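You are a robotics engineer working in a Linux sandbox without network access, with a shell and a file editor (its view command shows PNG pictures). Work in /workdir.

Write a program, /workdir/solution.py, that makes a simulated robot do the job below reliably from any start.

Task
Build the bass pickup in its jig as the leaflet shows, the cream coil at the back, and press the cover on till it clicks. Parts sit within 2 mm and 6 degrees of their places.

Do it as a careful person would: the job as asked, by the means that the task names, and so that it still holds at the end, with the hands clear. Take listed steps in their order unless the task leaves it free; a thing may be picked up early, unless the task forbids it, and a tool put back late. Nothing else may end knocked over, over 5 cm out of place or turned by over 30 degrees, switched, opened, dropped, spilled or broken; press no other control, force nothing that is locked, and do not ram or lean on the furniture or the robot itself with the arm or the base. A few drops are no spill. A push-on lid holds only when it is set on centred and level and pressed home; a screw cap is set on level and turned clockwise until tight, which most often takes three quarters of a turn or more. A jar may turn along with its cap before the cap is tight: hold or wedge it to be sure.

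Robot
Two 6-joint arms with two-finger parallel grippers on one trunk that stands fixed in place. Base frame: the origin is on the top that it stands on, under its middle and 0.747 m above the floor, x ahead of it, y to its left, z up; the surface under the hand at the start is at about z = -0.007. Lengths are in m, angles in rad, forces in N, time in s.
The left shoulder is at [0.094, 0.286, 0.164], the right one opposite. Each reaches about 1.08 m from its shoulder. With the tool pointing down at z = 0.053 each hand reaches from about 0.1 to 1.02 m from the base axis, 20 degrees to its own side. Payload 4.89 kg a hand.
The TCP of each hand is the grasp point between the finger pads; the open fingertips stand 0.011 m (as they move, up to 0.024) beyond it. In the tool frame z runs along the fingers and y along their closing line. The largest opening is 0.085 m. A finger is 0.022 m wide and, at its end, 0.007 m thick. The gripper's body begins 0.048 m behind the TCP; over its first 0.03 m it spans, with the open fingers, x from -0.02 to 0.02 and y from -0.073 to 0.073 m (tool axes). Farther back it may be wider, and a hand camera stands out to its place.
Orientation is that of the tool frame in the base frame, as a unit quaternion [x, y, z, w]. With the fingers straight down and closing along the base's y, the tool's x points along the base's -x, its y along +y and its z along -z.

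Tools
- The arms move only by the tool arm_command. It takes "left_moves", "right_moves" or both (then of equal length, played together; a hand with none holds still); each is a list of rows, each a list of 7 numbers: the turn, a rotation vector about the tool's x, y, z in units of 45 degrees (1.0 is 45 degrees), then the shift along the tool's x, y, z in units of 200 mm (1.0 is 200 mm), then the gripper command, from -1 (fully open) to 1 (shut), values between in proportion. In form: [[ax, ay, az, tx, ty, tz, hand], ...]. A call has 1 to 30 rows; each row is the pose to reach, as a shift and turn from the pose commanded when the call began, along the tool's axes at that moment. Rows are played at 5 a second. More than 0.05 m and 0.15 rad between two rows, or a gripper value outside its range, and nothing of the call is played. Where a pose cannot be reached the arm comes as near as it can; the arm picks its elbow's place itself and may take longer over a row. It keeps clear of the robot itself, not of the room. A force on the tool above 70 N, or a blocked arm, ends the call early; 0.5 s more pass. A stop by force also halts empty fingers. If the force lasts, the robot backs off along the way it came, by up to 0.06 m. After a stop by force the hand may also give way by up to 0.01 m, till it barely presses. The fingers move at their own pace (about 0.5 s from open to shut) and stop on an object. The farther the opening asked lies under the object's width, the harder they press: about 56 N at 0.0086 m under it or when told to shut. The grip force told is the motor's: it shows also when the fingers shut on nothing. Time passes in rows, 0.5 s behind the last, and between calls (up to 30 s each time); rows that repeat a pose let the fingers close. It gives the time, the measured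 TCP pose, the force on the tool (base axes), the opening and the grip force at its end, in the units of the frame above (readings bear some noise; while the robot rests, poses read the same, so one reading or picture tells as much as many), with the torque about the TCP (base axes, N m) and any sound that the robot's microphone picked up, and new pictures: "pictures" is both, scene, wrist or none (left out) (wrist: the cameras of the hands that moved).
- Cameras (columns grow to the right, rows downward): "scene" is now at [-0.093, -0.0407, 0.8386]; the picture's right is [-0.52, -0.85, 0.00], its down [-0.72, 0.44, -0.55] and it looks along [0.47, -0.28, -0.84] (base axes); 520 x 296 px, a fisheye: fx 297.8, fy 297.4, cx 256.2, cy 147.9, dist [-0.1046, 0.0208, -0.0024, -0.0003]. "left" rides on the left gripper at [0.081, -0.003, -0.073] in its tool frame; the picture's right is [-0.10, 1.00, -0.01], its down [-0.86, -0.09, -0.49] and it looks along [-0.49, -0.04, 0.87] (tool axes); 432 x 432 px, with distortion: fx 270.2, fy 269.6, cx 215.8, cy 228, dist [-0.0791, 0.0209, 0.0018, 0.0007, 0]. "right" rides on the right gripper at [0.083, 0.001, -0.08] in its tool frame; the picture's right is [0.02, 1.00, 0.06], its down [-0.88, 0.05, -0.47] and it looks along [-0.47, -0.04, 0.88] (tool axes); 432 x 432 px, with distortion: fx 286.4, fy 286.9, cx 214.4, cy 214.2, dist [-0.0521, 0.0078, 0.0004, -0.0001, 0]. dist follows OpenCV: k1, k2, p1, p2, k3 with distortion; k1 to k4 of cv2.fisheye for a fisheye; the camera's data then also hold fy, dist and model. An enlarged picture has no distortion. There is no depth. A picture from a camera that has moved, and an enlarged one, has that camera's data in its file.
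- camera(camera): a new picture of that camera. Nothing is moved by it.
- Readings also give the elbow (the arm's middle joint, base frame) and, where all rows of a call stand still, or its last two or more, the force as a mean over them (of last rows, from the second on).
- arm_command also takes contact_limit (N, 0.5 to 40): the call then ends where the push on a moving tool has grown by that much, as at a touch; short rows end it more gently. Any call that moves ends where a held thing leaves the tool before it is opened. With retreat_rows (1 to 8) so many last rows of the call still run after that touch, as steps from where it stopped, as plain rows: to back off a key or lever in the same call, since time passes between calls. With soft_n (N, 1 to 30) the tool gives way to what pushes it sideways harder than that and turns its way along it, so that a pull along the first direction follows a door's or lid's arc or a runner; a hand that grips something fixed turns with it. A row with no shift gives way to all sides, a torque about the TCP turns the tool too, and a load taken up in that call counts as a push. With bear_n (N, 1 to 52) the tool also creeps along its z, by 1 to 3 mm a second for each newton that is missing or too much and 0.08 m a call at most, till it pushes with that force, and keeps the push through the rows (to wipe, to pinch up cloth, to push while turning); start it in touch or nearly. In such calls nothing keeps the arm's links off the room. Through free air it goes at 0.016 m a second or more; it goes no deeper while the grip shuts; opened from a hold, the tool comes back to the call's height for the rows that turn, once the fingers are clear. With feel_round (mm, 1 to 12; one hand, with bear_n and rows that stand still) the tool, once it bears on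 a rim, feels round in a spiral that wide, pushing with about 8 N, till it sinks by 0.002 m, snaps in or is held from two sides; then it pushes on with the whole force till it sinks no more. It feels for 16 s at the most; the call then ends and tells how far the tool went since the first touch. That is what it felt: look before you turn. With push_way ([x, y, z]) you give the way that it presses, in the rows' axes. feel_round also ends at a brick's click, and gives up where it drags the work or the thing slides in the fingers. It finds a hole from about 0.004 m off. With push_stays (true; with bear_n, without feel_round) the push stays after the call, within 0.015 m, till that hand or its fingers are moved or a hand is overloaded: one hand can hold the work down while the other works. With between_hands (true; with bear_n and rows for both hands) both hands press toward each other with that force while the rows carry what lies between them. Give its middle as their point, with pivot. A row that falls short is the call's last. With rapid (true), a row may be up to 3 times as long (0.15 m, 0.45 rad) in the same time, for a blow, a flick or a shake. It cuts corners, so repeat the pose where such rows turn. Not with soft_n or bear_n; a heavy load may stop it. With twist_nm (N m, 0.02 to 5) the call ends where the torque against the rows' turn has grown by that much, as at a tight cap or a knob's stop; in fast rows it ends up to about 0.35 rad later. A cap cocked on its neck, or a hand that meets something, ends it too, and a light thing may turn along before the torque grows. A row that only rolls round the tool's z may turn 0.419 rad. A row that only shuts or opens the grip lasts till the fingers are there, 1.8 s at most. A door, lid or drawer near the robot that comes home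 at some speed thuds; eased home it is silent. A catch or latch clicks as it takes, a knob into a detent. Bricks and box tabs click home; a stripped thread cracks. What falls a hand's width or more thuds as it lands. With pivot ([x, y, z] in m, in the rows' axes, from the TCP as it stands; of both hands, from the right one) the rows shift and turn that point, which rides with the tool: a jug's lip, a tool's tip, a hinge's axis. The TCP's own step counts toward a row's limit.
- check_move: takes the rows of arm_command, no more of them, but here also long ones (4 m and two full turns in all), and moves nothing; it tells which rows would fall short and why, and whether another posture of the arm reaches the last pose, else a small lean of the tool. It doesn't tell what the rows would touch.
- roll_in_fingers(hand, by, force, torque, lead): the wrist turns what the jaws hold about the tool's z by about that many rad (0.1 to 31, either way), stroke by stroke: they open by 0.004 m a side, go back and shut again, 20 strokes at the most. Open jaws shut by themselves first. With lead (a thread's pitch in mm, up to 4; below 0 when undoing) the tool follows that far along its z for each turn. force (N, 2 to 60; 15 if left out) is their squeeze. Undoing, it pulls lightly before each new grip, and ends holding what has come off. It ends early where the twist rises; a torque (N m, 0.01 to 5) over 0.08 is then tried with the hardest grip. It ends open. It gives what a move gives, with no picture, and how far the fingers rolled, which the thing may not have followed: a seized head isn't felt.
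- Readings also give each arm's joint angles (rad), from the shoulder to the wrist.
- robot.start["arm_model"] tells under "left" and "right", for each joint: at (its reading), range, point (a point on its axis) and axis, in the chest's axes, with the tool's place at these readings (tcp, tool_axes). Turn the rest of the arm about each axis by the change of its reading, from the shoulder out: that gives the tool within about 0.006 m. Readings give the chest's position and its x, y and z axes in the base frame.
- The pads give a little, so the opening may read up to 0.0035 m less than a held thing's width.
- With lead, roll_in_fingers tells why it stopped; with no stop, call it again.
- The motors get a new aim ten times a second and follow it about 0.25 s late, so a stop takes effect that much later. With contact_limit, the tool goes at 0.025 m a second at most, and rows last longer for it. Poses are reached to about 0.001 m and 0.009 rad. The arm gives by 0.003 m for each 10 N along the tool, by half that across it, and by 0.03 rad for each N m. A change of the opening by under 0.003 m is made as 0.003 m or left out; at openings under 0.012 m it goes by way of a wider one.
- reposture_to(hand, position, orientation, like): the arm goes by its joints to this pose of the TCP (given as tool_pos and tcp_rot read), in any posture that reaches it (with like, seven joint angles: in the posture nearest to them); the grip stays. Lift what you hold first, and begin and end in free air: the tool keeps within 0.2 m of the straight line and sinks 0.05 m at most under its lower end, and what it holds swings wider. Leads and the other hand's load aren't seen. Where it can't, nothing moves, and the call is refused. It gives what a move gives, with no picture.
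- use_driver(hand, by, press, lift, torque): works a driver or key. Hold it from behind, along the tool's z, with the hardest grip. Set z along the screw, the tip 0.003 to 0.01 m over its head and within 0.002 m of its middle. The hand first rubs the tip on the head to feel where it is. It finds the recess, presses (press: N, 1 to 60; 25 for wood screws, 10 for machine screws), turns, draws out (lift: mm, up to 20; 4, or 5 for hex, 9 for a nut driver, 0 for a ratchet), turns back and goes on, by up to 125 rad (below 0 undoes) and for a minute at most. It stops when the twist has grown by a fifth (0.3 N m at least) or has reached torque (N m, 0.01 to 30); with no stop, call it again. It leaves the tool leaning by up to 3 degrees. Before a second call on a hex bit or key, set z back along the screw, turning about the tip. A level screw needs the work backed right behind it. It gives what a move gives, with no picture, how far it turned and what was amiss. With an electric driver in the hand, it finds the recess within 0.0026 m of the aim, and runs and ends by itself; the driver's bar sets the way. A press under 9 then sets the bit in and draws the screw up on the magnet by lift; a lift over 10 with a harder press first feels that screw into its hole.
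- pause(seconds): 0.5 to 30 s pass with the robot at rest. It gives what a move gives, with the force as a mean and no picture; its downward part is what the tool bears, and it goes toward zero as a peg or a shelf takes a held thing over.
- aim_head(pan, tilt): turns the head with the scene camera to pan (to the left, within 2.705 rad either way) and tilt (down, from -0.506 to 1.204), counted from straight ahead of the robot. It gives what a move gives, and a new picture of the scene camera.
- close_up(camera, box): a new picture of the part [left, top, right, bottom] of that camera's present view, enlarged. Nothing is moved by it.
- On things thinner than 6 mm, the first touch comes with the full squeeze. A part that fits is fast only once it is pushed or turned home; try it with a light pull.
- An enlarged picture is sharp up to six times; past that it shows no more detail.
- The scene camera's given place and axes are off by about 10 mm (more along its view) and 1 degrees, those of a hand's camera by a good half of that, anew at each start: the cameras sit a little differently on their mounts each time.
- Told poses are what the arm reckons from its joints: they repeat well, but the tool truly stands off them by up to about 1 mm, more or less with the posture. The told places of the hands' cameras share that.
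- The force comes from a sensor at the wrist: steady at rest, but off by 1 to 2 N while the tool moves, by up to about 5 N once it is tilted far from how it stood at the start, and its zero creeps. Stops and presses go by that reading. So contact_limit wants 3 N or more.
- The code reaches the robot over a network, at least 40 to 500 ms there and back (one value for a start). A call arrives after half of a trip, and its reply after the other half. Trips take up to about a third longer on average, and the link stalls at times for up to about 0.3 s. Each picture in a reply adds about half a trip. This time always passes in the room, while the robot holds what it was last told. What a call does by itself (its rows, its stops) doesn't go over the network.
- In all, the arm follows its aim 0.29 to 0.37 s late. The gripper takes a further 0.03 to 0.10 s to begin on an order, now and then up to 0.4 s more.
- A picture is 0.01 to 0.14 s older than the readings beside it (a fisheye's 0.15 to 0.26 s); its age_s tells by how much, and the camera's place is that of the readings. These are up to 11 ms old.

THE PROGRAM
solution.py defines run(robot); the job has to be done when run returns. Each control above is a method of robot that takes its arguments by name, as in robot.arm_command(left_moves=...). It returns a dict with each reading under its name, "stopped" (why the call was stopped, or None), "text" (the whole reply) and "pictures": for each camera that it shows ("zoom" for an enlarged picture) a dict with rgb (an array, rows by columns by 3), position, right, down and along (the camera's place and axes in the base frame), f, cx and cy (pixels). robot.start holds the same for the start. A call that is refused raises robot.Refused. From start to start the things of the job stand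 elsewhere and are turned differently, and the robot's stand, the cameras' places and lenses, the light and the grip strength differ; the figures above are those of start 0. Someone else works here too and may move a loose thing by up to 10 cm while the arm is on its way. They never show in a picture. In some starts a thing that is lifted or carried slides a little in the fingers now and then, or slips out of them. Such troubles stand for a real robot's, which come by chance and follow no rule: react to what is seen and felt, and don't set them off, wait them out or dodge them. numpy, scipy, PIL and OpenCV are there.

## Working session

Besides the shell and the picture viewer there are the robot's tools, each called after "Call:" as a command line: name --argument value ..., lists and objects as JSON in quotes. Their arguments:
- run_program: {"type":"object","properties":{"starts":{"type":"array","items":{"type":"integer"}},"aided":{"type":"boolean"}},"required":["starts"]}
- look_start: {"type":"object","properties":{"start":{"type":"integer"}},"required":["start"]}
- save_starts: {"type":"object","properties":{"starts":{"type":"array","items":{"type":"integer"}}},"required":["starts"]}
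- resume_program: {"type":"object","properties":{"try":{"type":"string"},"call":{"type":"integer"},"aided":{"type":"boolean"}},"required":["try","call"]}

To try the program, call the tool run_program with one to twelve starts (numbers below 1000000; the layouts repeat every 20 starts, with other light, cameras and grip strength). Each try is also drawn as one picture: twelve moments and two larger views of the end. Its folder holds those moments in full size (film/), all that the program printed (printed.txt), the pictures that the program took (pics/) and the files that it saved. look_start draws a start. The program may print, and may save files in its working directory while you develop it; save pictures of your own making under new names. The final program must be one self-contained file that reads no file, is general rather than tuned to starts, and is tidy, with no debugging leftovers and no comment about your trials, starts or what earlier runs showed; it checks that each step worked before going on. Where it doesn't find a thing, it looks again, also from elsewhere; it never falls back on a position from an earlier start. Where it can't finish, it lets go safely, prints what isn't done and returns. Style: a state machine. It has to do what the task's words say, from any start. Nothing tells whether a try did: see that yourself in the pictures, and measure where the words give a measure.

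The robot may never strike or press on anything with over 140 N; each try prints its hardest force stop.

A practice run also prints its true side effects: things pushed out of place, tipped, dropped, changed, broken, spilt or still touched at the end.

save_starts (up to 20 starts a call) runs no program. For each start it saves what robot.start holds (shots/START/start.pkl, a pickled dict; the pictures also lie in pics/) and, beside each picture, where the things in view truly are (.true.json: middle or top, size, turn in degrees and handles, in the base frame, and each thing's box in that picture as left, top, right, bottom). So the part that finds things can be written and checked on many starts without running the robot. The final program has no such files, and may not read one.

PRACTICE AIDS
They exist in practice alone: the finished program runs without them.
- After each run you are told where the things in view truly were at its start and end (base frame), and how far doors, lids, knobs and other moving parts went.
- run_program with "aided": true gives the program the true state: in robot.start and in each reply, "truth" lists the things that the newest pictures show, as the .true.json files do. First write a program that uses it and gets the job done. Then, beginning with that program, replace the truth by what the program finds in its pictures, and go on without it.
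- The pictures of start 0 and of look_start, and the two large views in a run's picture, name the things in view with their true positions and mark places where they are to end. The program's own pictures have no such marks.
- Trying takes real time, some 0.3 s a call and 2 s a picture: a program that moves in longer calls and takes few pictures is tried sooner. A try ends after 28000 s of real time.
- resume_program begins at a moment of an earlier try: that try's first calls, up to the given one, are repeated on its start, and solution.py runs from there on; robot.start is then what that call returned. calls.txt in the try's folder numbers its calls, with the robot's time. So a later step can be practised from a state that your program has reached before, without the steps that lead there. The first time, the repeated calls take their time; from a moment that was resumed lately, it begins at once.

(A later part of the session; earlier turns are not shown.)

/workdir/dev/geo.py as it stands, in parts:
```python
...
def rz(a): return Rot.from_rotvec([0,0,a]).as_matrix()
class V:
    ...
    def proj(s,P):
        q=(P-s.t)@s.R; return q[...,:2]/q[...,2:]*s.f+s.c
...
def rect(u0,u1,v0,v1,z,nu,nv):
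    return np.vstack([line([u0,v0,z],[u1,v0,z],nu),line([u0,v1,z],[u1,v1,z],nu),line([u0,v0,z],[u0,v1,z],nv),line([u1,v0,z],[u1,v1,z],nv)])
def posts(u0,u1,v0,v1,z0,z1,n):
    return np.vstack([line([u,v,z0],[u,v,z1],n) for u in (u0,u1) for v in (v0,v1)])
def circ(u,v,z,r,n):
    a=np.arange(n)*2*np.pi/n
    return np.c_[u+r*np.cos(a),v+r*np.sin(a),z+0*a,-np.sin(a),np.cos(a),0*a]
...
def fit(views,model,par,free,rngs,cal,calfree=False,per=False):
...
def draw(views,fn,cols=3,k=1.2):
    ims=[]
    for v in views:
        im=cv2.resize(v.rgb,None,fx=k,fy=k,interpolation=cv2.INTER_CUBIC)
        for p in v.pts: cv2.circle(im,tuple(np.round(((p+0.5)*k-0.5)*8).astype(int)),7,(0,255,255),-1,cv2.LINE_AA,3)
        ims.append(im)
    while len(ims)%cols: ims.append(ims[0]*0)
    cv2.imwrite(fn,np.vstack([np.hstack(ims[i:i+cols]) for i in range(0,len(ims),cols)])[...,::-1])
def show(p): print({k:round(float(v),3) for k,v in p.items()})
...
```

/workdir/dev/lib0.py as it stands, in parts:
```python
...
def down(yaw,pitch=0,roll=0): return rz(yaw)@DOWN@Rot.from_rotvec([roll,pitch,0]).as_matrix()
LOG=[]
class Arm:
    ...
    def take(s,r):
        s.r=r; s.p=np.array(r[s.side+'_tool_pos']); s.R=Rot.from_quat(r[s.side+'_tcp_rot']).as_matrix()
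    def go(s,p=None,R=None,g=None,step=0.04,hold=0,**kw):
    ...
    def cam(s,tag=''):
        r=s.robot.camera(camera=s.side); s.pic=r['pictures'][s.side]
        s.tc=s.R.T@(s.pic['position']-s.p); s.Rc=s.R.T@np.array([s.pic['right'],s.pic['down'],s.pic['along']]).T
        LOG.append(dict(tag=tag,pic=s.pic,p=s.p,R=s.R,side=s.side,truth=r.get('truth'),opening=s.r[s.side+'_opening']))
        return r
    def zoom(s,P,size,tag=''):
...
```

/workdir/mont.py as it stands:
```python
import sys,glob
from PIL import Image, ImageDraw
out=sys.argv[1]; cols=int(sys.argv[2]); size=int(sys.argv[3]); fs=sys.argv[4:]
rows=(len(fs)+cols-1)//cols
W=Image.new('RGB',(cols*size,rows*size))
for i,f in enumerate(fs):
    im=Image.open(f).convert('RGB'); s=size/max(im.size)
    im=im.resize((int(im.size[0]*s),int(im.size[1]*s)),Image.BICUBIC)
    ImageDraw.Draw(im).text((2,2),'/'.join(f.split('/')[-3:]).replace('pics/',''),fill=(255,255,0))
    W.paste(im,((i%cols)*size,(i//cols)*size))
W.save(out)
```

View /workdir/pics/m.png

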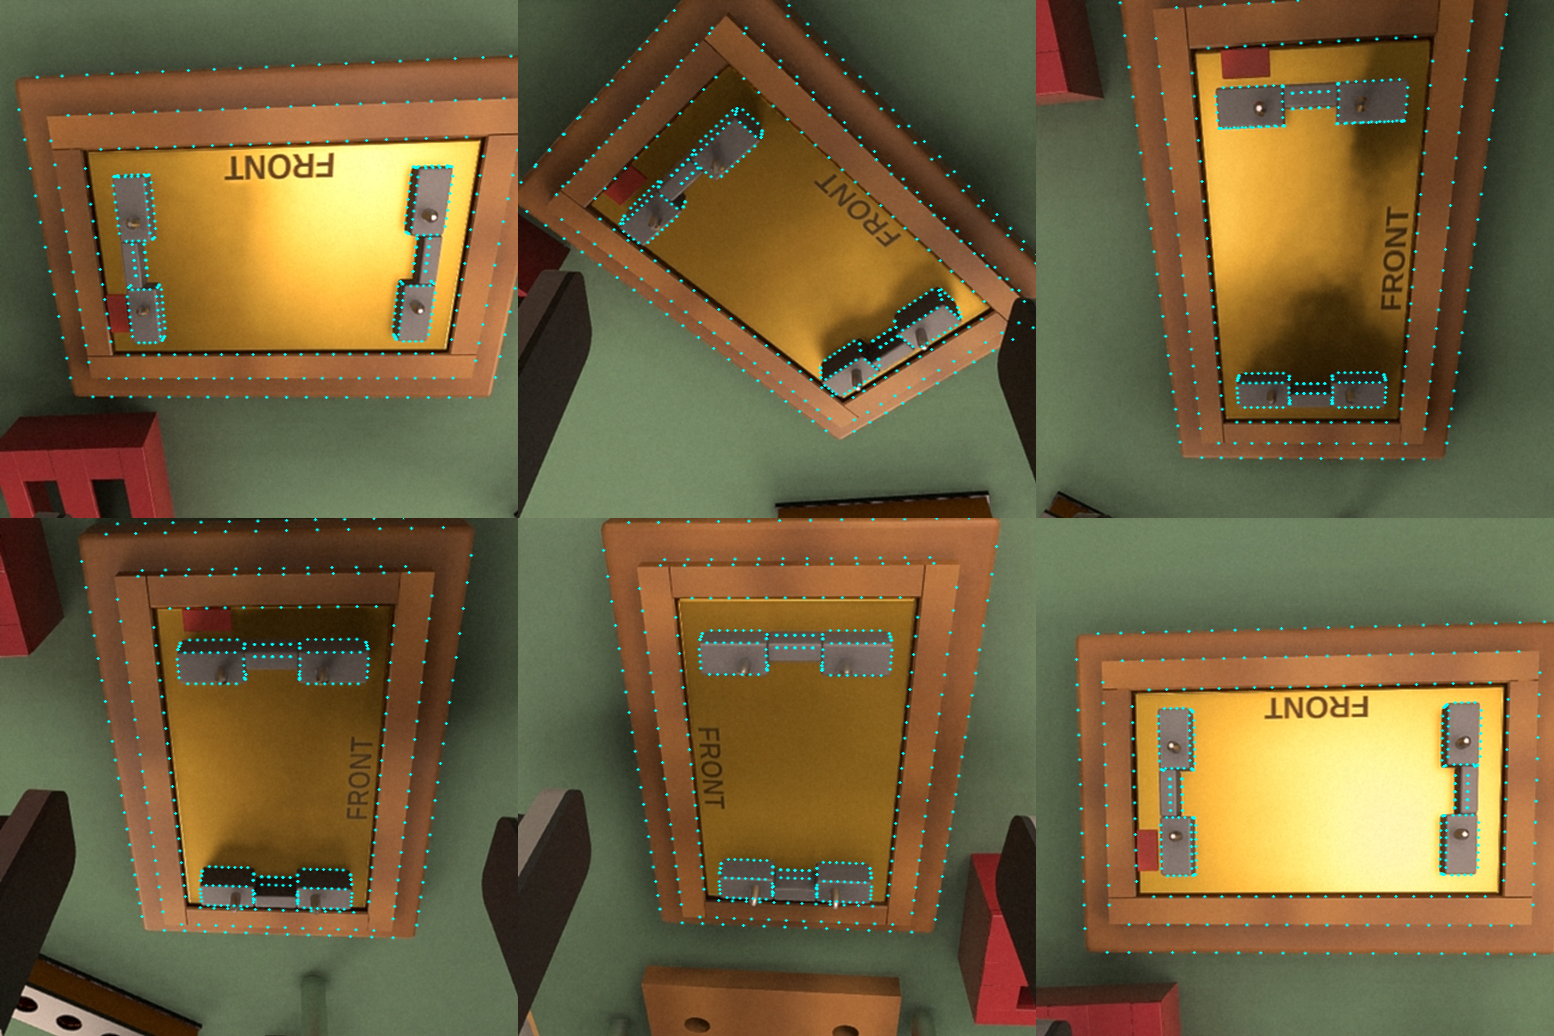

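```bash
cd /workdir/dev; cat > g2.py <<'E'
from geo import *
L=pickle.load(open('../runs/004_start0/log.pkl','rb'))
vs=[V(e) for e in L if e['tag']=='jig']
par,cal=pickle.load(open('g1.pkl','rb'))
par.update(s1=40,hs=4.5)
par,cal,ex=fit(vs,jig,par,list(par),[4,3,2],cal,True,True); show(par); print(cal)
R=rz(par['yaw']);t=np.array([par['x'],par['y'],par['z']])
ims=[]
for v in [vs[1],vs[5],vs[9],vs[10]]:
    c=v.proj(np.array([-36,0,8])@R.T+t) if v is not vs[9] else v.proj(np.array([36,0,8])@R.T+t)
    k=3.;M=np.array([[k,0,200-k*c[0]],[0,k,200-k*c[1]]]); im=cv2.warpAffine(v.rgb,M,(400,400),flags=cv2.INTER_CUBIC)
    for su in(-1,1):
      for sv in(-1,1):
        P=np.vstack([circ(su*36.1,sv*11,6.9,1.2,8),circ(su*36.1,sv*11,12.7,.01,1)])[:,:3]
        for p in v.proj(P@R.T+t): cv2.circle(im,tuple(np.round((M@np.r_[p,1])*8).astype(int)),6,(0,255,255),-1,cv2.LINE_AA,3)
    ims.append(im)
cv2.imwrite('../pics/m2.png',np.hstack(ims)[...,::-1])
def coil(q):
    l,w=q['l'],q['w']
    E=[rect(-l,l,-w,w,0,25,8),rect(-l,l,-w,w,-q['h'],25,8),rect(-l,l,-w,w,-q['t'],25,8)]
    for s in(-1,1): E+=[circ(s*q['a'],0,0,q['r'],20),circ(s*q['b'],0,0,q['r'],20),circ(s*q['c'],0,0,q['rp'],10)]
    return np.vstack(E),[(-l,l,-w,w,-q['h'],0)]
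def cover(q):
    l,w=q['l'],q['w']
    E=[rect(-l,l,-w,w,0,25,12),rect(-l,l,-w,w,-q['h'],25,12),posts(-l,l,-w,w,0,-q['h'],6)]
    for s in(-1,1): E+=[rect(-q['a'],q['a'],s*q['b'],s*q['c'],0,20,5)]
    return np.vstack(E),[(-l,l,-w,w,-q['h'],0)]
def mag(q):
    l,w=q['l'],q['w']
    E=[rect(-l,l,-w,w,0,25,6),rect(-l,l,-w,w,-q['h'],25,6),posts(-l,l,-w,w,0,-q['h'],3)]
    return np.vstack(E),[(-l,l,-w,w,-q['h'],0)]
C=dict(l=39.5,w=10.3,h=12.7,t=1.3,a=8.8,b=26.4,c=36,r=4.9,rp=1.8)
out=[]
for tag,m,p in [('black coil',coil,dict(x=305,y=167.5,z=17.5,yaw=np.radians(-32),**C)),('cream coil',coil,dict(x=229,y=222.5,z=17.5,yaw=np.radians(-87),**C)),
  ('pickup cover',cover,dict(x=343,y=-10.5,z=28,yaw=np.radians(-175),l=43.5,w=24.5,h=23,a=32,b=5,c=16.5)),('bar magnet',mag,dict(x=169,y=219.5,z=18.3,yaw=np.radians(-121),l=35,w=5.5,h=7))]:
    vs=[V(e) for e in L if e['tag']==tag]
    p,_,_=fit(vs,m,p,['x','y','z','yaw'],[8,5],cal)
    p,_,ex=fit(vs,m,p,list(p),[5,3,2],cal,False,True); print(tag);show(p); out+=vs[1:4:2]
draw(out,'../pics/m.png',4,0.92)
E
python3 g2.py
```

```text
med res 0.23181927700160448 6130
{'x': 242.034, 'y': 47.753, 'z': 18.461, 'yaw': -1.521, 'u0': 32.187, 'u1': 40.083, 'v0': 6.257, 'v1': 21.128, 'h': 6.912, 'hs': 6.87, 's0': 35.689, 's1': 40.117, 'ru': 55.914, 'rv': 34.68, 'rh': 1.016, 'iu': 48.293, 'iv': 27.152, 'bu': 64.251, 'bv': 43.055, 'bz': -3.263, 'fz': -12.85}
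[-2.534 -1.83   1.391  2.35  -9.315 -3.059]
med res 0.6304390172270259 899
med res 0.16355590807656822 1106
black coil
{'x': 304.703, 'y': 167.734, 'z': 17.561, 'yaw': -0.549, 'l': 39.679, 'w': 10.22, 'h': 12.697, 't': 0.052, 'a': 8.758, 'b': 26.313, 'c': 35.581, 'r': 4.717, 'rp': 1.668}
med res 0.7479205530577727 941
med res 0.08809527713492743 913
cream coil
{'x': 228.748, 'y': 222.785, 'z': 17.76, 'yaw': -1.521, 'l': 39.778, 'w': 10.356, 'h': 12.779, 't': 1.799, 'a': 8.787, 'b': 26.351, 'c': 35.59, 'r': 4.576, 'rp': 1.576}
med res 0.5342729468872764 914
med res 0.24751867191907484 914
pickup cover
{'x': 343.322, 'y': -10.62, 'z': 27.968, 'yaw': -3.045, 'l': 43.245, 'w': 24.517, 'h': 22.959, 'a': 31.821, 'b': 5.456, 'c': 16.596}
med res 0.2072120921694044 454
med res 0.08361895211665532 588
bar magnet
{'x': 169.153, 'y': 220.54, 'z': 15.455, 'yaw': -2.104, 'l': 35.745, 'w': 5.668, 'h': 0.536}
```

View /workdir/pics/m2.png

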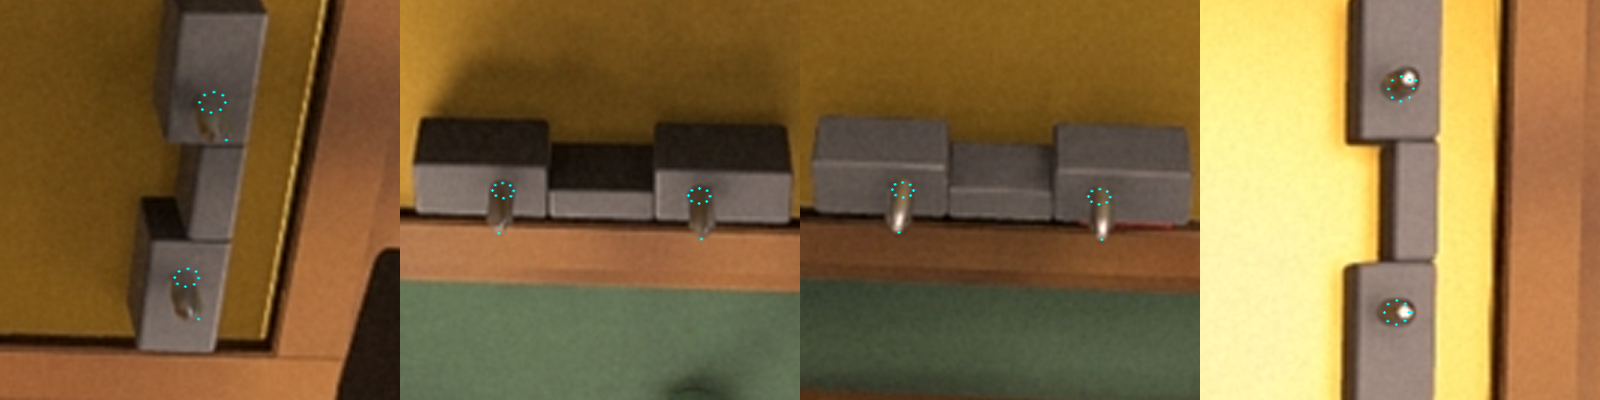

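```bash
cd /workdir; cat >> dev/lib0.py <<'E'
def path(A,poses,**kw):
    rows=[[*(Rot.from_matrix(A.cR.T@R).as_rotvec()/(np.pi/4)),*(A.cR.T@(p-A.cp)/0.2),A.g] for p,R in poses]
    r=A.robot.arm_command(**{A.side+'_moves':[[float(x) for x in q] for q in rows]},**kw); A.take(r); A.cp,A.cR=poses[-1]
    print('path',A.p,A.cp,r[A.side+'_joint angles'],r['stopped'])
    return r
def park(A):
    sg=1 if A.side=='left' else -1
    b=np.array([0.06,0.42*sg,0])
    A.go([A.p[0],A.p[1],max(A.p[2],0.36)],down(0))
    d=A.cp-b; r0=np.hypot(*d[:2]); a0=np.arctan2(d[1],d[0]); a1=sg*1.4
    path(A,[(b+[(r0+(0.46-r0)*t)*np.cos(a0+(a1-a0)*t),(r0+(0.46-r0)*t)*np.sin(a0+(a1-a0)*t),d[2]],down(t*a1)) for t in np.arange(1,31)/30])
def check(A,p,R):
    row=[*(Rot.from_matrix(A.cR.T@R).as_rotvec()/(np.pi/4)),*(A.cR.T@(np.array(p)-A.cp)/0.2),A.g]
    r=A.robot.check_move(**{A.side+'_moves':[[float(x) for x in row]]}); r.pop('truth',0); print('check',p,r)
def G(w): return 1-2*w/0.085
E
cat dev/lib0.py - > solution.py <<'E'
def fine(A,p,R,**kw):
    off=A.cp-A.p
    return A.go(np.array(p)+off,R,**kw)
def run(robot):
    A=Arm(robot,'right'); B=Arm(robot,'left')
    robot.aim_head(pan=0.3,tilt=1.0)
    A.go(A.p+[0,0,0.05],down(0))
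    A.go([0.3,0,0.33])
    check(A,[0.169,0.219,0.03],down(1.0))
    check(A,[1.169,0.219,0.03],down(1.0))
    park(B)
    robot.camera(camera='scene')
    check(A,[0.169,0.219,0.03],down(1.0))
    for p in [[0.13,0.28,0.03],[0.25,0.33,0.03],[0.09,-0.07,0.03],[0.08,0.0,0.03],[0.05,-0.1,0.03],[0.205,-0.263,0.03],[0.162,-0.207,0.04]]:
        check(A,p,down(1.57))
    A.go([0.37,0.08,0.06]); A.cam()
    for w in [0.085,0.05,0.02,0.009,0.0]:
        A.go([0.37,0.08,0.035],down(0),g=G(w))
        r=A.go([0.37,0.08,0.005],contact_limit=4)
        A.go(hold=2)
        A.go(A.cp+[0,0,-0.001],hold=2)
        A.zoom(A.p+A.R[:,2]*0.015,0.05+w,'finger')
        A.go([0.37,0.08,0.035])
    J=np.array([0.24203,0.04775,0.01846]); jy=-1.521; RJ=rz(jy)
    for name,P,yaw,w,depth,T in [('magnet',[0.1688,0.2198,0.0178],-2.104,0.011,0.005,[0,0,0.007]),('cream',[0.22875,0.22278,0.0176],-1.521,0.0205,0.003,[0,0.011,0.0196]),('black',[0.3047,0.16773,0.0176],-0.549,0.0205,0.003,[0,-0.011,0.0196])]:
        print('=====',name)
        P=np.array(P); R=down(yaw+np.pi); up=np.array([0,0,1.])
        A.go([A.cp[0],A.cp[1],0.09],g=G(w+0.012))
        A.go([P[0],P[1],0.09],R)
        h=0.024-depth
        A.go(P+up*(h+0.01),R); fine(A,P+up*h,R,contact_limit=5); A.zoom(P,0.11,name+'pre')
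        A.go(g=G(w-0.006),hold=3); A.zoom(P,0.11,name+'grip')
        A.go([P[0],P[1],0.09],R); A.zoom(A.p-up*h,0.11,name+'lift')
        T=J+RJ@T; R=down(jy+np.pi)
        A.go([T[0],T[1],0.09],R)
        A.go(T+up*(h+0.02),R); fine(A,T+up*(h+0.014),R); fine(A,T+up*(h+0.009),R); A.zoom(A.p-up*h,0.12,name+'over')
        fine(A,T+up*(h-0.002),R,contact_limit=4); A.go(hold=2); A.zoom(A.p-up*h,0.12,name+'in')
        A.go(g=G(w+0.006),hold=2)
        A.go(A.cp+up*0.03); r=A.zoom(T,0.12,name+'done'); print([t for t in r['truth'] if name in t['name']])
    pickle.dump(LOG,open('log.pkl','wb'))
E
```

```text
(no output)
```

Call:
run_program --starts '[0]' --aided true

```text
start 0: the program ran to its end; ended at 105 s after 108 calls; force stops 0; side effects: none; picture: runs/005_start0/film.png
truly, at the start (base frame, m): bar magnet middle [0.169, 0.219, 0.015], turned -121.0 degrees; cream coil middle [0.229, 0.222, 0.011], turned -87.0 degrees; black coil middle [0.305, 0.167, 0.011], turned -32.0 degrees; pickup cover middle [0.343, -0.011, 0.016], turned -175.0 degrees; pickup leaflet middle [0.578, 0.085, 0.126], turned -95.0 degrees; blue band t-shirt middle [0.654, 0.458, 0.035], its own corners (two of the hem, then the upper outer ends) [[0.639, 0.569, -0.005], [0.677, 0.442, -0.005], [0.526, 0.545, -0.005], [0.713, 0.533, -0.006]], the middle of its top edge [0.629, 0.331, -0.004], 13% lying open; pickup kit board middle [0.284, 0.049, 0.006], turned -87.0 degrees; pickup base plate middle [0.242, 0.047, 0.023], turned -87.0 degrees
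truly, at the end (base frame, m): bar magnet middle [0.242, 0.047, 0.021], turned -87.0 degrees; cream coil middle [0.253, 0.048, 0.032], turned -87.0 degrees; black coil middle [0.231, 0.047, 0.032], turned -87.0 degrees; pole piece middle [0.144, 0.128, 0.016], turned 3.0 degrees; pole piece middle [0.225, 0.149, 0.016], turned -129.0 degrees; pickup cover middle [0.343, -0.011, 0.016], turned -175.0 degrees; pickup base plate middle [0.242, 0.048, 0.023], turned -87.0 degrees; pickup kit board middle [0.284, 0.049, 0.006], turned -87.0 degrees; pickup leaflet middle [0.578, 0.085, 0.126], turned -95.0 degrees
as asked; the commanded pose now lies on the row's line, as far along as the tool got [0.949, 0.234, 0.0, 2.107, 2.339, 1.573, -0.67]
time_s: 100.7
left_tool_pos: [0.1375, 0.873, 0.3606]
left_tcp_rot: [-0.644, 0.765, 0.002, 0.001]
left_force: [0.7, -0.7, 0.3]
left_moment: [0.11, 0.12, 0.0]
left_opening: 0.0851
left_gripper_force: 0.1
left_joint angles: [-1.696, -0.126, 0.0, 1.655, 1.532, 1.571, -0.297]
left_elbow: [0.0739, 0.368, 0.586]
right_tool_pos: [0.2307, 0.0476, 0.0628]
right_tcp_rot: [0.724, -0.69, 0.001, 0.0]
right_force: [-0.2, -0.5, 0.8]
right_moment: [0.14, -0.06, 0.02]
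right_opening: 0.0208
right_gripper_force: 33.0
right_joint angles: [0.949, 0.234, 0.0, 2.107, 2.339, 1.573, -0.67]
right_elbow: [0.1119, -0.3359, 0.578]
right joints allow a turn about the tool's z of: [3.665, -2.269]
chest position: [-0.0, -0.0, 0.1642]
chest axes: [[1.0, 0.0, 0.0], [0.0, 1.0, 0.0], [0.0, 0.0, 1.0]]
head pan, tilt: [0.302, 1.002]
stopped in row 1 (right hand): the force on the tool changed by as much as was asked; the commanded pose now lies on the row's line, as far along as the tool got
go right [0.2307 0.0476 0.0628] err mm [-0.1 -0.1  0. ] mrad [0. 0. 0.] F [-0.2, 0.0, 1.0] M [0.09, -0.09, 0.0] open 0.0208 33.0 t 102.0 None [0.949, 0.232, 0.0, 2.107, 2.339, 1.573, -0.67]
zoom blackin [87, 138, 356, 407] 1.55 times; it has an f, cx and cy of its own {'position': array([ 0.2341, -0.0355,  0.1427]), 'right': array([-0.996 , -0.0682, -0.058 ]), 'down': array([-0.0874,  0.88  ,  0.4667]), 'along': array([ 0.0192,  0.47  , -0.8825]), 'f': 444.8, 'cx': 204.1, 'cy': 121.4, 'age_s': 0.047, 'rgb': (432, 432, 3)}
go right [0.2307 0.0476 0.0628] err mm [ 0.4 -1.1  0.1] mrad [0. 0. 0.] F [-0.4, -0.6, -0.2] M [0.09, -0.05, -0.01] open 0.0259 0.0 t 103.6 None [0.948, 0.232, 0.0, 2.108, 2.339, 1.573, -0.672]
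go right [0.2307 0.0476 0.0928] err mm [ 0.2 -0.8  0. ] mrad [0. 0. 0.] F [0.0, -0.8, -0.3] M [0.12, 0.0, -0.03] open 0.0259 0.1 t 104.5 None [0.948, 0.178, 0.0, 2.077, 2.253, 1.573, -0.672]
zoom blackdone [115, 124, 332, 342] 1.95 times; it has an f, cx and cy of its own {'position': array([ 0.2344, -0.0362,  0.1725]), 'right': array([-0.996 , -0.0681, -0.0582]), 'down': array([-0.0874,  0.88  ,  0.467 ]), 'along': array([ 0.0194,  0.4701, -0.8824]), 'f': 559.1, 'cx': 197.5, 'cy': 178.3, 'age_s': 0.048, 'rgb': (432, 432, 3)}
[{'name': 'black coil', 'centre': [0.231, 0.047, 0.032], 'size': [0.079, 0.021, 0.013], 'yaw': -87.0, 'tilt': 0, 'foot_top_z': [0.025, 0.038]}]
```

```bash
cd /workdir; grep -E '^(go|check|path|====|stopped|sound)' runs/005_start0/printed.txt | sed 's/ M \[[^]]*\]//; s/go right//; s/\[[^]]*\]$//; s/mrad \[[^]]*\]//; s/the force on the tool changed by as much as was asked; the commanded pose now lies on the row.s line, as far along as the tool got/TOUCH/' | grep -v '^stopped in row 1 (right hand): TOUCH' | cut -c1-600;  python3 mont.py pics/m.png 5 320 $(ls runs/005_start0/pics/*zoom*.png | sed -n '3,5p;7,23p'); ls runs/005_start0/pics/*scene*.png
```

```text
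 [ 0.554  -0.0892  0.3303] err mm [-0.4 -0.1  0.1]  F [0.2, -0.7, -0.1] open 0.0851 0.0 t 2.8 None 
 [0.3  0.   0.33] err mm [-0.5 -0.2  0.3]  F [0.1, -0.4, 0.3] open 0.0851 0.1 t 4.9 None 
check [0.169, 0.219, 0.03] {'stopped': None, 'text': 'right hand would fall short: row 1 (row 1: the arm would meet the other arm; short by 0.086 m and 0.209 rad; no clear posture reaches the last pose from here)', 'right hand would fall short': 'row 1 (row 1: the arm would meet the other arm; short by 0.086 m and 0.209 rad; no clear posture reaches the last pose from here)', 'pictures': {}}
check [1.169, 0.219, 0.03] {'stopped': None, 'text': 'right hand would fall short: row 1 (row 1: joint 3 at its end (1 is at the shoulder); short by 0.435 m and 0.454 rad; no clear posture reaches the last pose from here)', 'right hand would fall short': 'row 1 (row 1: joint 3 at its end (1 is at the shoulder); short by 0.435 m and 0.454 rad; no clear posture reaches the last pose from here)', 'pictures': {}}
go left [0.53   0.4009 0.36  ] err mm [-0.3  0.3  1. ]  F [0.0, 0.2, 0.1] open 0.0851 0.0 t 6.2 None 
path [0.1371 0.8731 0.3607] [0.13818489 0.87330688 0.36      ] [-1.698, -0.126, 0.0, 1.655, 1.532, 1.569, -0.298] None
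check [0.169, 0.219, 0.03] {'stopped': None, 'text': 'every row is in reach', 'every row is in reach': '', 'pictures': {}}
check [0.13, 0.28, 0.03] {'stopped': None, 'text': 'every row is in reach', 'every row is in reach': '', 'pictures': {}}
check [0.25, 0.33, 0.03] {'stopped': None, 'text': 'right hand would fall short: row 1 (row 1: the arm would meet the other arm; short by 0.025 m and 0.087 rad; no clear posture reaches the last pose from here; it does with the tool turned by [0.0, 0.262, 0.0] rad about the base axes)', 'right hand would fall short': 'row 1 (row 1: the arm would meet the other arm; short by 0.025 m and 0.087 rad; no clear posture reaches the last pose from here; it does with the tool turned by [0.0, 0.262, 0.0] rad about the base axes)', 'pictures': {}}
check [0.09, -0.07, 0.03] {'stopped': None, 'text': 'every row is in reach', 'every row is in reach': '', 'pictures': {}}
check [0.08, 0.0, 0.03] {'stopped': None, 'text': "right hand would fall short: row 1 (row 1: the arm would meet the robot's body; short by 0.038 m and 0.157 rad; no clear posture reaches the last pose from here)", 'right hand would fall short': "row 1 (row 1: the arm would meet the robot's body; short by 0.038 m and 0.157 rad; no clear posture reaches the last pose from here)", 'pictures': {}}
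check [0.05, -0.1, 0.03] {'stopped': None, 'text': 'every row is in reach', 'every row is in reach': '', 'pictures': {}}
check [0.205, -0.263, 0.03] {'stopped': None, 'text': "right hand would fall short: row 1 (row 1: the arm would meet the robot's body; short by 0.026 m and 0.105 rad; no clear posture reaches the last pose from here; it does with the tool turned by [0.0, -0.262, 0.0] rad about the base axes)", 'right hand would fall short': "row 1 (row 1: the arm would meet the robot's body; short by 0.026 m and 0.105 rad; no clear posture reaches the last pose from here; it does with the tool turned by [0.0, -0.262, 0.0] rad about the base axes)", 'pictures': {}}
check [0.162, -0.207, 0.04] {'stopped': None, 'text': 'every row is in reach', 'every row is in reach': '', 'pictures': {}}
 [0.37 0.08 0.06] err mm [-0.8 -0.3  0. ]  F [0.5, -1.1, 0.3] open 0.0851 0.2 t 16.0 None 
 [0.37  0.08  0.035] err mm [-0.5 -0.1  0.2]  F [0.1, -0.3, 0.1] open 0.0851 0.0 t 17.0 None 
 [0.37  0.08  0.005] err mm [-0.3  0.4 10.9]  F [-0.3, -0.3, 1.3] open 0.0851 0.3 t 18.8 stopped in row 1 (right hand): TOUCH 
 [0.3697 0.0804 0.0159] err mm [0.  0.  0.1]  F [0.3, 0.0, 0.8] open 0.0851 0.1 t 20.1 None 
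 [0.3697 0.0804 0.0149] err mm [0. 0. 1.]  F [-0.5, -0.4, 2.8] open 0.0851 0.2 t 21.4 None 
 [0.37  0.08  0.035] err mm [-0.4 -0.8  0.2]  F [-0.3, -0.4, 0.1] open 0.0851 0.1 t 22.5 None 
 [0.37  0.08  0.035] err mm [-0.4 -0.8  0.1]  F [0.0, -0.4, 0.0] open 0.0506 0.1 t 24.0 None 
 [0.37  0.08  0.005] err mm [-0.3 -0.8 21. ]  F [-0.2, -0.6, 1.5] open 0.0506 0.5 t 25.4 stopped in row 1 (right hand): TOUCH 
 [0.3697 0.0792 0.026 ] err mm [0. 0. 0.]  F [-0.3, -0.3, 0.9] open 0.0506 0.1 t 26.7 None 
 [0.3697 0.0792 0.025 ] err mm [0. 0. 1.]  F [-0.8, -0.6, 3.3] open 0.0506 1.2 t 28.0 None 
 [0.37  0.08  0.035] err mm [0.  0.4 0.4]  F [-0.1, -0.4, -0.4] open 0.0506 0.1 t 29.0 None 
 [0.37  0.08  0.035] err mm [0.2 0.6 0.3]  F [0.2, -0.8, -0.5] open 0.0205 0.1 t 30.6 None 
 [0.37  0.08  0.005] err mm [ 0.3  0.8 24.5]  F [-0.6, -1.0, 1.7] open 0.0205 0.0 t 31.8 stopped in row 1 (right hand): TOUCH 
 [0.3703 0.0808 0.0295] err mm [0. 0. 0.]  F [0.0, -0.4, 0.2] open 0.0205 0.0 t 33.1 None 
 [0.3703 0.0808 0.0285] err mm [-0.1  0.   1. ]  F [-0.6, -0.8, 2.7] open 0.0205 0.0 t 34.4 None 
 [0.37  0.08  0.035] err mm [-0.3 -0.8 -0.5]  F [0.1, -0.3, -0.2] open 0.0205 0.2 t 35.5 None 
 [0.37  0.08  0.035] err mm [-0.3 -0.9 -0.3]  F [-0.1, -0.3, -0.2] open 0.009 0.1 t 37.0 None 
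 [0.37  0.08  0.005] err mm [-0.3 -0.3 24.3]  F [0.1, -0.3, 1.3] open 0.009 0.6 t 38.2 stopped in row 1 (right hand): TOUCH 
 [0.3697 0.0797 0.0293] err mm [-0.1  0.   0. ]  F [0.2, -0.3, 0.6] open 0.009 0.0 t 39.5 None 
 [0.3697 0.0797 0.0283] err mm [0. 0. 1.]  F [0.0, -0.4, 3.2] open 0.009 0.7 t 40.9 None 
 [0.37  0.08  0.035] err mm [ 0.5 -0.1 -0.1]  F [-0.3, -0.2, -0.5] open 0.009 0.0 t 41.9 None 
 [0.37  0.08  0.035] err mm [0.5 0.  0.1]  F [-0.2, -0.5, -0.4] open 0.0 44.9 t 43.5 None 
 [0.37  0.08  0.005] err mm [ 0.4 -0.2 24. ]  F [0.2, -0.6, 1.7] open 0.0 45.6 t 44.7 stopped in row 1 (right hand): TOUCH 
 [0.3704 0.0798 0.029 ] err mm [0. 0. 0.]  F [0.0, -0.9, 0.8] open 0.0 44.9 t 46.0 None 
 [0.3704 0.0798 0.028 ] err mm [0. 0. 1.]  F [-0.3, -1.1, 3.1] open 0.0 45.8 t 47.3 None 
 [0.37  0.08  0.035] err mm [ 0.5 -0.4  0.2]  F [0.0, -0.2, 0.1] open 0.0 44.5 t 48.4 None 
===== magnet
 [0.37 0.08 0.09] err mm [-0.2 -0.5  0.3]  F [0.2, -0.7, -0.6] open 0.0227 0.0 t 49.5 None 
 [0.1688 0.2198 0.09  ] err mm [-1.1  0.1 -1.2]  F [0.3, 0.0, 0.1] open 0.0227 0.1 t 51.8 None 
 [0.1688 0.2198 0.0468] err mm [-0.6 -0.4 -0.9]  F [-0.1, -0.7, 0.5] open 0.0227 0.1 t 52.9 None 
 [0.1694 0.2202 0.0377] err mm [ 0.3 -0.5 -0.6]  F [0.2, -0.2, 0.2] open 0.0227 0.1 t 54.0 None 
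 [0.1694 0.2202 0.0377] err mm [ 0.3 -0.5 -0.5]  F [0.4, -0.5, 0.2] open 0.0112 31.5 t 55.8 None 
 [0.1688 0.2198 0.09  ] err mm [-0.9 -0.4 -1. ]  F [0.2, -0.6, -0.5] open 0.0112 30.8 t 57.0 None 
 [0.242  0.0478 0.09  ] err mm [-0.63 -0.55 -0.3 ]  F [-0.2, -0.5, -0.3] open 0.0112 31.5 t 58.9 None 
 [0.242  0.0478 0.0645] err mm [-0.13 -0.15 -0.46]  F [0.1, -0.3, 0.2] open 0.0112 31.3 t 59.8 None 
 [0.2422 0.0479 0.0589] err mm [-0.16 -0.1  -0.42]  F [-0.2, -0.4, -0.7] open 0.0112 31.0 t 60.7 None 
 [0.2422 0.0478 0.0539] err mm [-0.09 -0.05 -0.48]  F [-0.2, -0.6, -0.1] open 0.0112 32.0 t 61.6 None 
 [0.2421 0.0478 0.0429] err mm [-0.02  0.1   1.06]  F [-0.3, -0.7, 0.7] open 0.0112 31.5 t 63.1 stopped in row 1 (right hand): TOUCH 
 [0.2421 0.0479 0.044 ] err mm [0.  0.1 0. ]  F [-0.3, -0.7, 0.6] open 0.0112 31.4 t 64.5 None 
 [0.2421 0.0479 0.044 ] err mm [0.  0.1 0. ]  F [0.2, -0.4, 0.5] open 0.0173 0.0 t 66.1 None 
 [0.2421 0.0479 0.074 ] err mm [-0.2 -0.5  0.2]  F [-0.3, -0.4, -0.4] open 0.0173 0.1 t 67.0 None 
===== cream
 [0.2421 0.0479 0.09  ] err mm [-0.5 -0.5  0. ]  F [0.2, -0.2, 0.0] open 0.0333 0.0 t 68.7 None 
 [0.2288 0.2228 0.09  ] err mm [-0.45 -0.18 -0.6 ]  F [0.1, -1.1, 0.2] open 0.0333 0.1 t 70.3 None 
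 [0.2288 0.2228 0.0486] err mm [ 0.15 -0.28 -0.  ]  F [-0.1, -0.6, 0.1] open 0.0333 0.0 t 71.5 None 
 [0.2286 0.2231 0.0386] err mm [ 0.2  -0.36 -0.1 ]  F [0.2, -0.7, 0.3] open 0.0333 0.1 t 72.6 None 
 [0.2286 0.2231 0.0386] err mm [ 0.1  -0.46  0.1 ]  F [0.3, -0.7, 0.3] open 0.0208 32.8 t 74.4 None 
 [0.2288 0.2228 0.09  ] err mm [-0.05 -0.28 -0.1 ]  F [0.3, -0.1, -0.9] open 0.0208 33.3 t 75.6 None 
 [0.253  0.0483 0.09  ] err mm [-0.12 -1.    0.  ]  F [0.0, -0.3, -0.5] open 0.0208 32.7 t 77.5 None 
 [0.253  0.0483 0.0791] err mm [-0.02 -0.5  -0.16]  F [0.1, -0.3, -0.2] open 0.0208 32.6 t 78.4 None 
 [0.253  0.0488 0.0732] err mm [-0.03 -0.7   0.68]  F [0.4, -0.6, -0.8] open 0.0208 33.1 t 79.3 None 
 [0.253  0.049  0.0674] err mm [-0.45 -0.29  0.22]  F [-0.1, -0.6, -0.5] open 0.0208 33.2 t 80.2 None 
 [0.2535 0.0486 0.0568] err mm [-0.47 -0.09  2.56]  F [-0.3, -0.5, 0.5] open 0.0208 33.4 t 81.7 stopped in row 1 (right hand): TOUCH 
 [0.253  0.0485 0.0594] err mm [-0.1  0.   0. ]  F [-0.4, -0.3, 0.6] open 0.0208 33.2 t 83.0 None 
 [0.253  0.0485 0.0594] err mm [-0.1  0.   0. ]  F [-0.6, -0.7, 0.2] open 0.0259 0.0 t 84.7 None 
 [0.253  0.0485 0.0894] err mm [0.4 0.  0.1]  F [0.3, -0.9, -0.4] open 0.0259 0.0 t 85.6 None 
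===== black
 [0.253  0.0485 0.09  ] err mm [0.5 0.  0.3]  F [0.0, -1.2, -0.7] open 0.032 0.0 t 86.8 None 
 [0.3047 0.1677 0.09  ] err mm [ 0.8  -0.13 -0.1 ]  F [-0.1, -0.9, -0.7] open 0.032 0.0 t 89.0 None 
 [0.3047 0.1677 0.0486] err mm [ 0.8  -0.13 -0.2 ]  F [0.3, -0.7, 0.3] open 0.032 0.0 t 90.0 None 
 [0.3039 0.1679 0.0388] err mm [ 0.5  -0.46  0.4 ]  F [0.2, -0.5, 0.8] open 0.032 0.0 t 91.1 None 
 [0.3039 0.1679 0.0388] err mm [ 0.6  -0.56  0.5 ]  F [-0.2, -0.4, 0.4] open 0.0208 32.9 t 93.0 None 
 [0.3047 0.1677 0.09  ] err mm [ 0.2  -0.43  0.  ]  F [-0.3, -0.5, -1.4] open 0.0208 33.2 t 94.2 None 
 [0.231  0.0472 0.09  ] err mm [ 0.16 -0.1  -0.1 ]  F [-0.1, -0.2, -0.8] open 0.0208 33.1 t 96.5 None 
 [0.231  0.0472 0.0791] err mm [-0.54 -0.3  -0.26]  F [0.1, -0.2, 0.0] open 0.0208 33.6 t 97.4 None 
 [0.2316 0.0475 0.0733] err mm [ 0.01 -0.2   0.18]  F [-0.4, -0.6, -0.2] open 0.0208 34.0 t 98.4 None 
 [0.231  0.0474 0.0679] err mm [0.37 0.19 0.72]  F [0.1, -0.6, -0.3] open 0.0208 33.3 t 99.3 None 
 [0.2307 0.047  0.0563] err mm [0.03 0.59 6.46]  F [-0.2, -0.5, 0.8] open 0.0208 33.0 t 100.7 stopped in row 1 (right hand): TOUCH 
 [0.2307 0.0476 0.0628] err mm [-0.1 -0.1  0. ]  F [-0.2, 0.0, 1.0] open 0.0208 33.0 t 102.0 None 
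 [0.2307 0.0476 0.0628] err mm [ 0.4 -1.1  0.1]  F [-0.4, -0.6, -0.2] open 0.0259 0.0 t 103.6 None 
 [0.2307 0.0476 0.0928] err mm [ 0.2 -0.8  0. ]  F [0.0, -0.8, -0.3] open 0.0259 0.1 t 104.5 None 
runs/005_start0/pics/000_scene.png
runs/005_start0/pics/001_scene.png
runs/005_start0/pics/009_scene.png
```

View /workdir/pics/m.png

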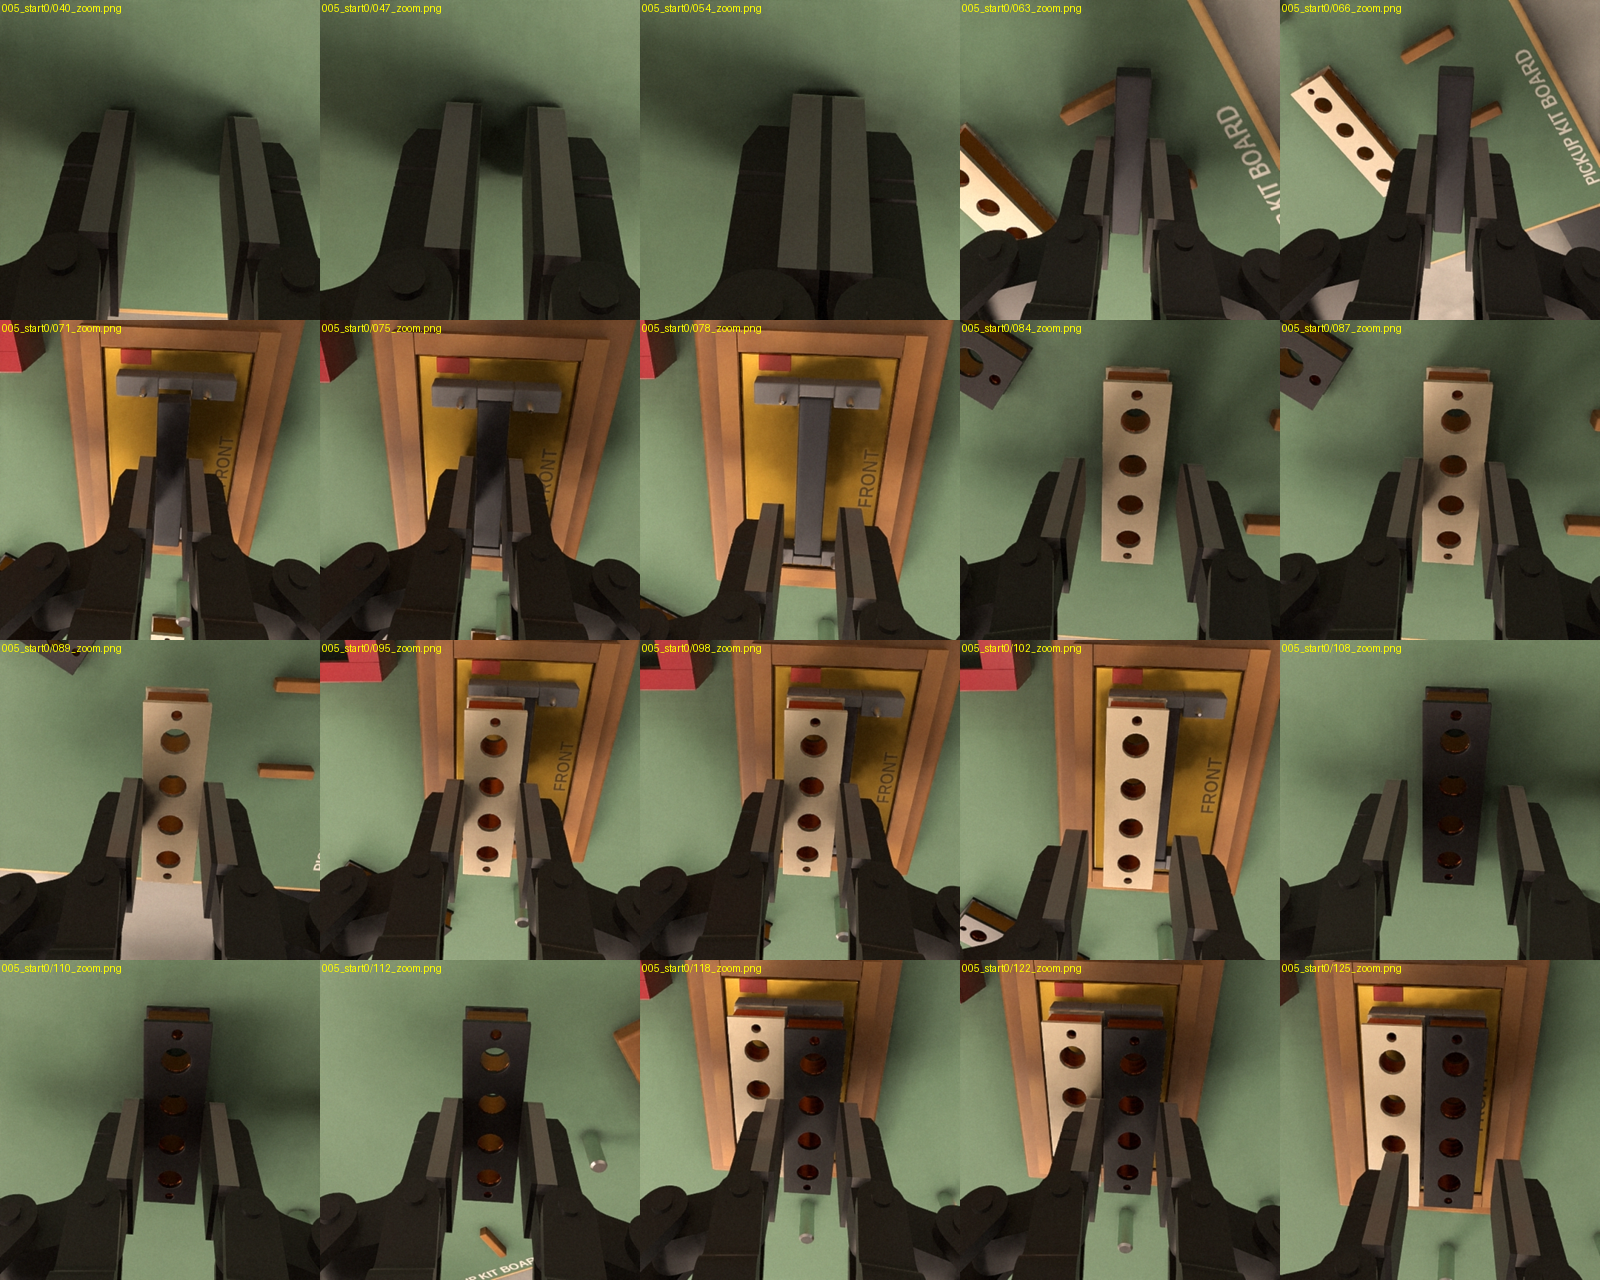

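```bash
cd /workdir; cat dev/lib0.py - > solution.py <<'E'
def fine(A,p,R,**kw):
    off=A.cp-A.p
    return A.go(np.array(p)+off,R,**kw)
def run(robot):
    A=Arm(robot,'right'); A.g=G(0.026); A.cam()
    J=np.array([0.24203,0.04775,0.01846]); jy=-1.521; RJ=rz(jy); up=np.array([0,0,1.])
    for name,P,yaw,w,depth,T,ty in [('pole',[0.2248,0.1498,0.0282],jy,0.0088,0.010,[-0.0263,0.011,0.0234],jy),('pole',[0.1438,0.1288,0.0282],jy,0.0088,0.010,[-0.0088,0.011,0.0234],jy),('pole',[0.2951,-0.0736,0.0282],jy-1.57,0.0088,0.008,[-0.0088,-0.011,0.0234],jy-1.57),('cover',[0.34332,-0.01062,0.028],-3.045,0.049,0.010,[0,0,0.023],jy)]:
        print('=====',name)
        P=np.array(P); R=down(yaw+np.pi)
        A.go([A.cp[0],A.cp[1],0.11],g=G(w+0.014))
        A.go([P[0],P[1],0.11],R)
        h=(0.0245 if name=='pole' else 0.0214)-depth
        if name=='pole':
            A.go(P+up*0.05-R[:,0]*0.06,R);A.zoom(P,0.06,name+'top')
        A.go(P+up*(h+0.03),R);A.zoom(P,0.06,name+'obl'); fine(A,P+up*h,R,contact_limit=5); sz=0.04 if name=='pole' else 0.12; A.zoom(P-up*0.01,sz,name+'pre')
        A.go(g=G(w-0.006),hold=3); A.zoom(P-up*0.01,sz,name+'grip')
        A.go([P[0],P[1],0.11],R); A.zoom(A.p-up*(h+0.01),sz,name+'lift')
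        T=J+RJ@T; R=down(ty+np.pi)
        A.go([T[0],T[1],0.11],R)
        A.go(T+up*(h+0.035),R); fine(A,T+up*(h+0.029),R); fine(A,T+up*(h+0.025),R); A.zoom(A.p-up*(h+0.01),sz,name+'over')
        fine(A,T+up*(h-0.002),R,contact_limit=4); A.go(hold=2); A.zoom(A.p-up*(h+0.01),sz,name+'in')
        A.go(g=G(w+0.006),hold=2)
        A.go(A.cp+up*0.03); r=A.zoom(T,0.12,name+'done'); print([t for t in r['truth'] if name in t['name']])
    A.go(g=1,hold=2); A.go(T+up*0.02,R,contact_limit=5); A.go(hold=2)
    for f in (10,20,30,40,50):
        r=A.go(hold=9,bear_n=f); print('#',{k:v for k,v in r.items() if k not in ('truth','text','pictures') and not k.startswith(('left','chest','head'))})
    A.cp=A.p.copy(); A.go(A.cp+up*0.04,g=-1); r=A.zoom(T,0.12,name+'done'); print(r['truth'])
    pickle.dump(LOG,open('log.pkl','wb'))
E
```

```text
(no output)
```

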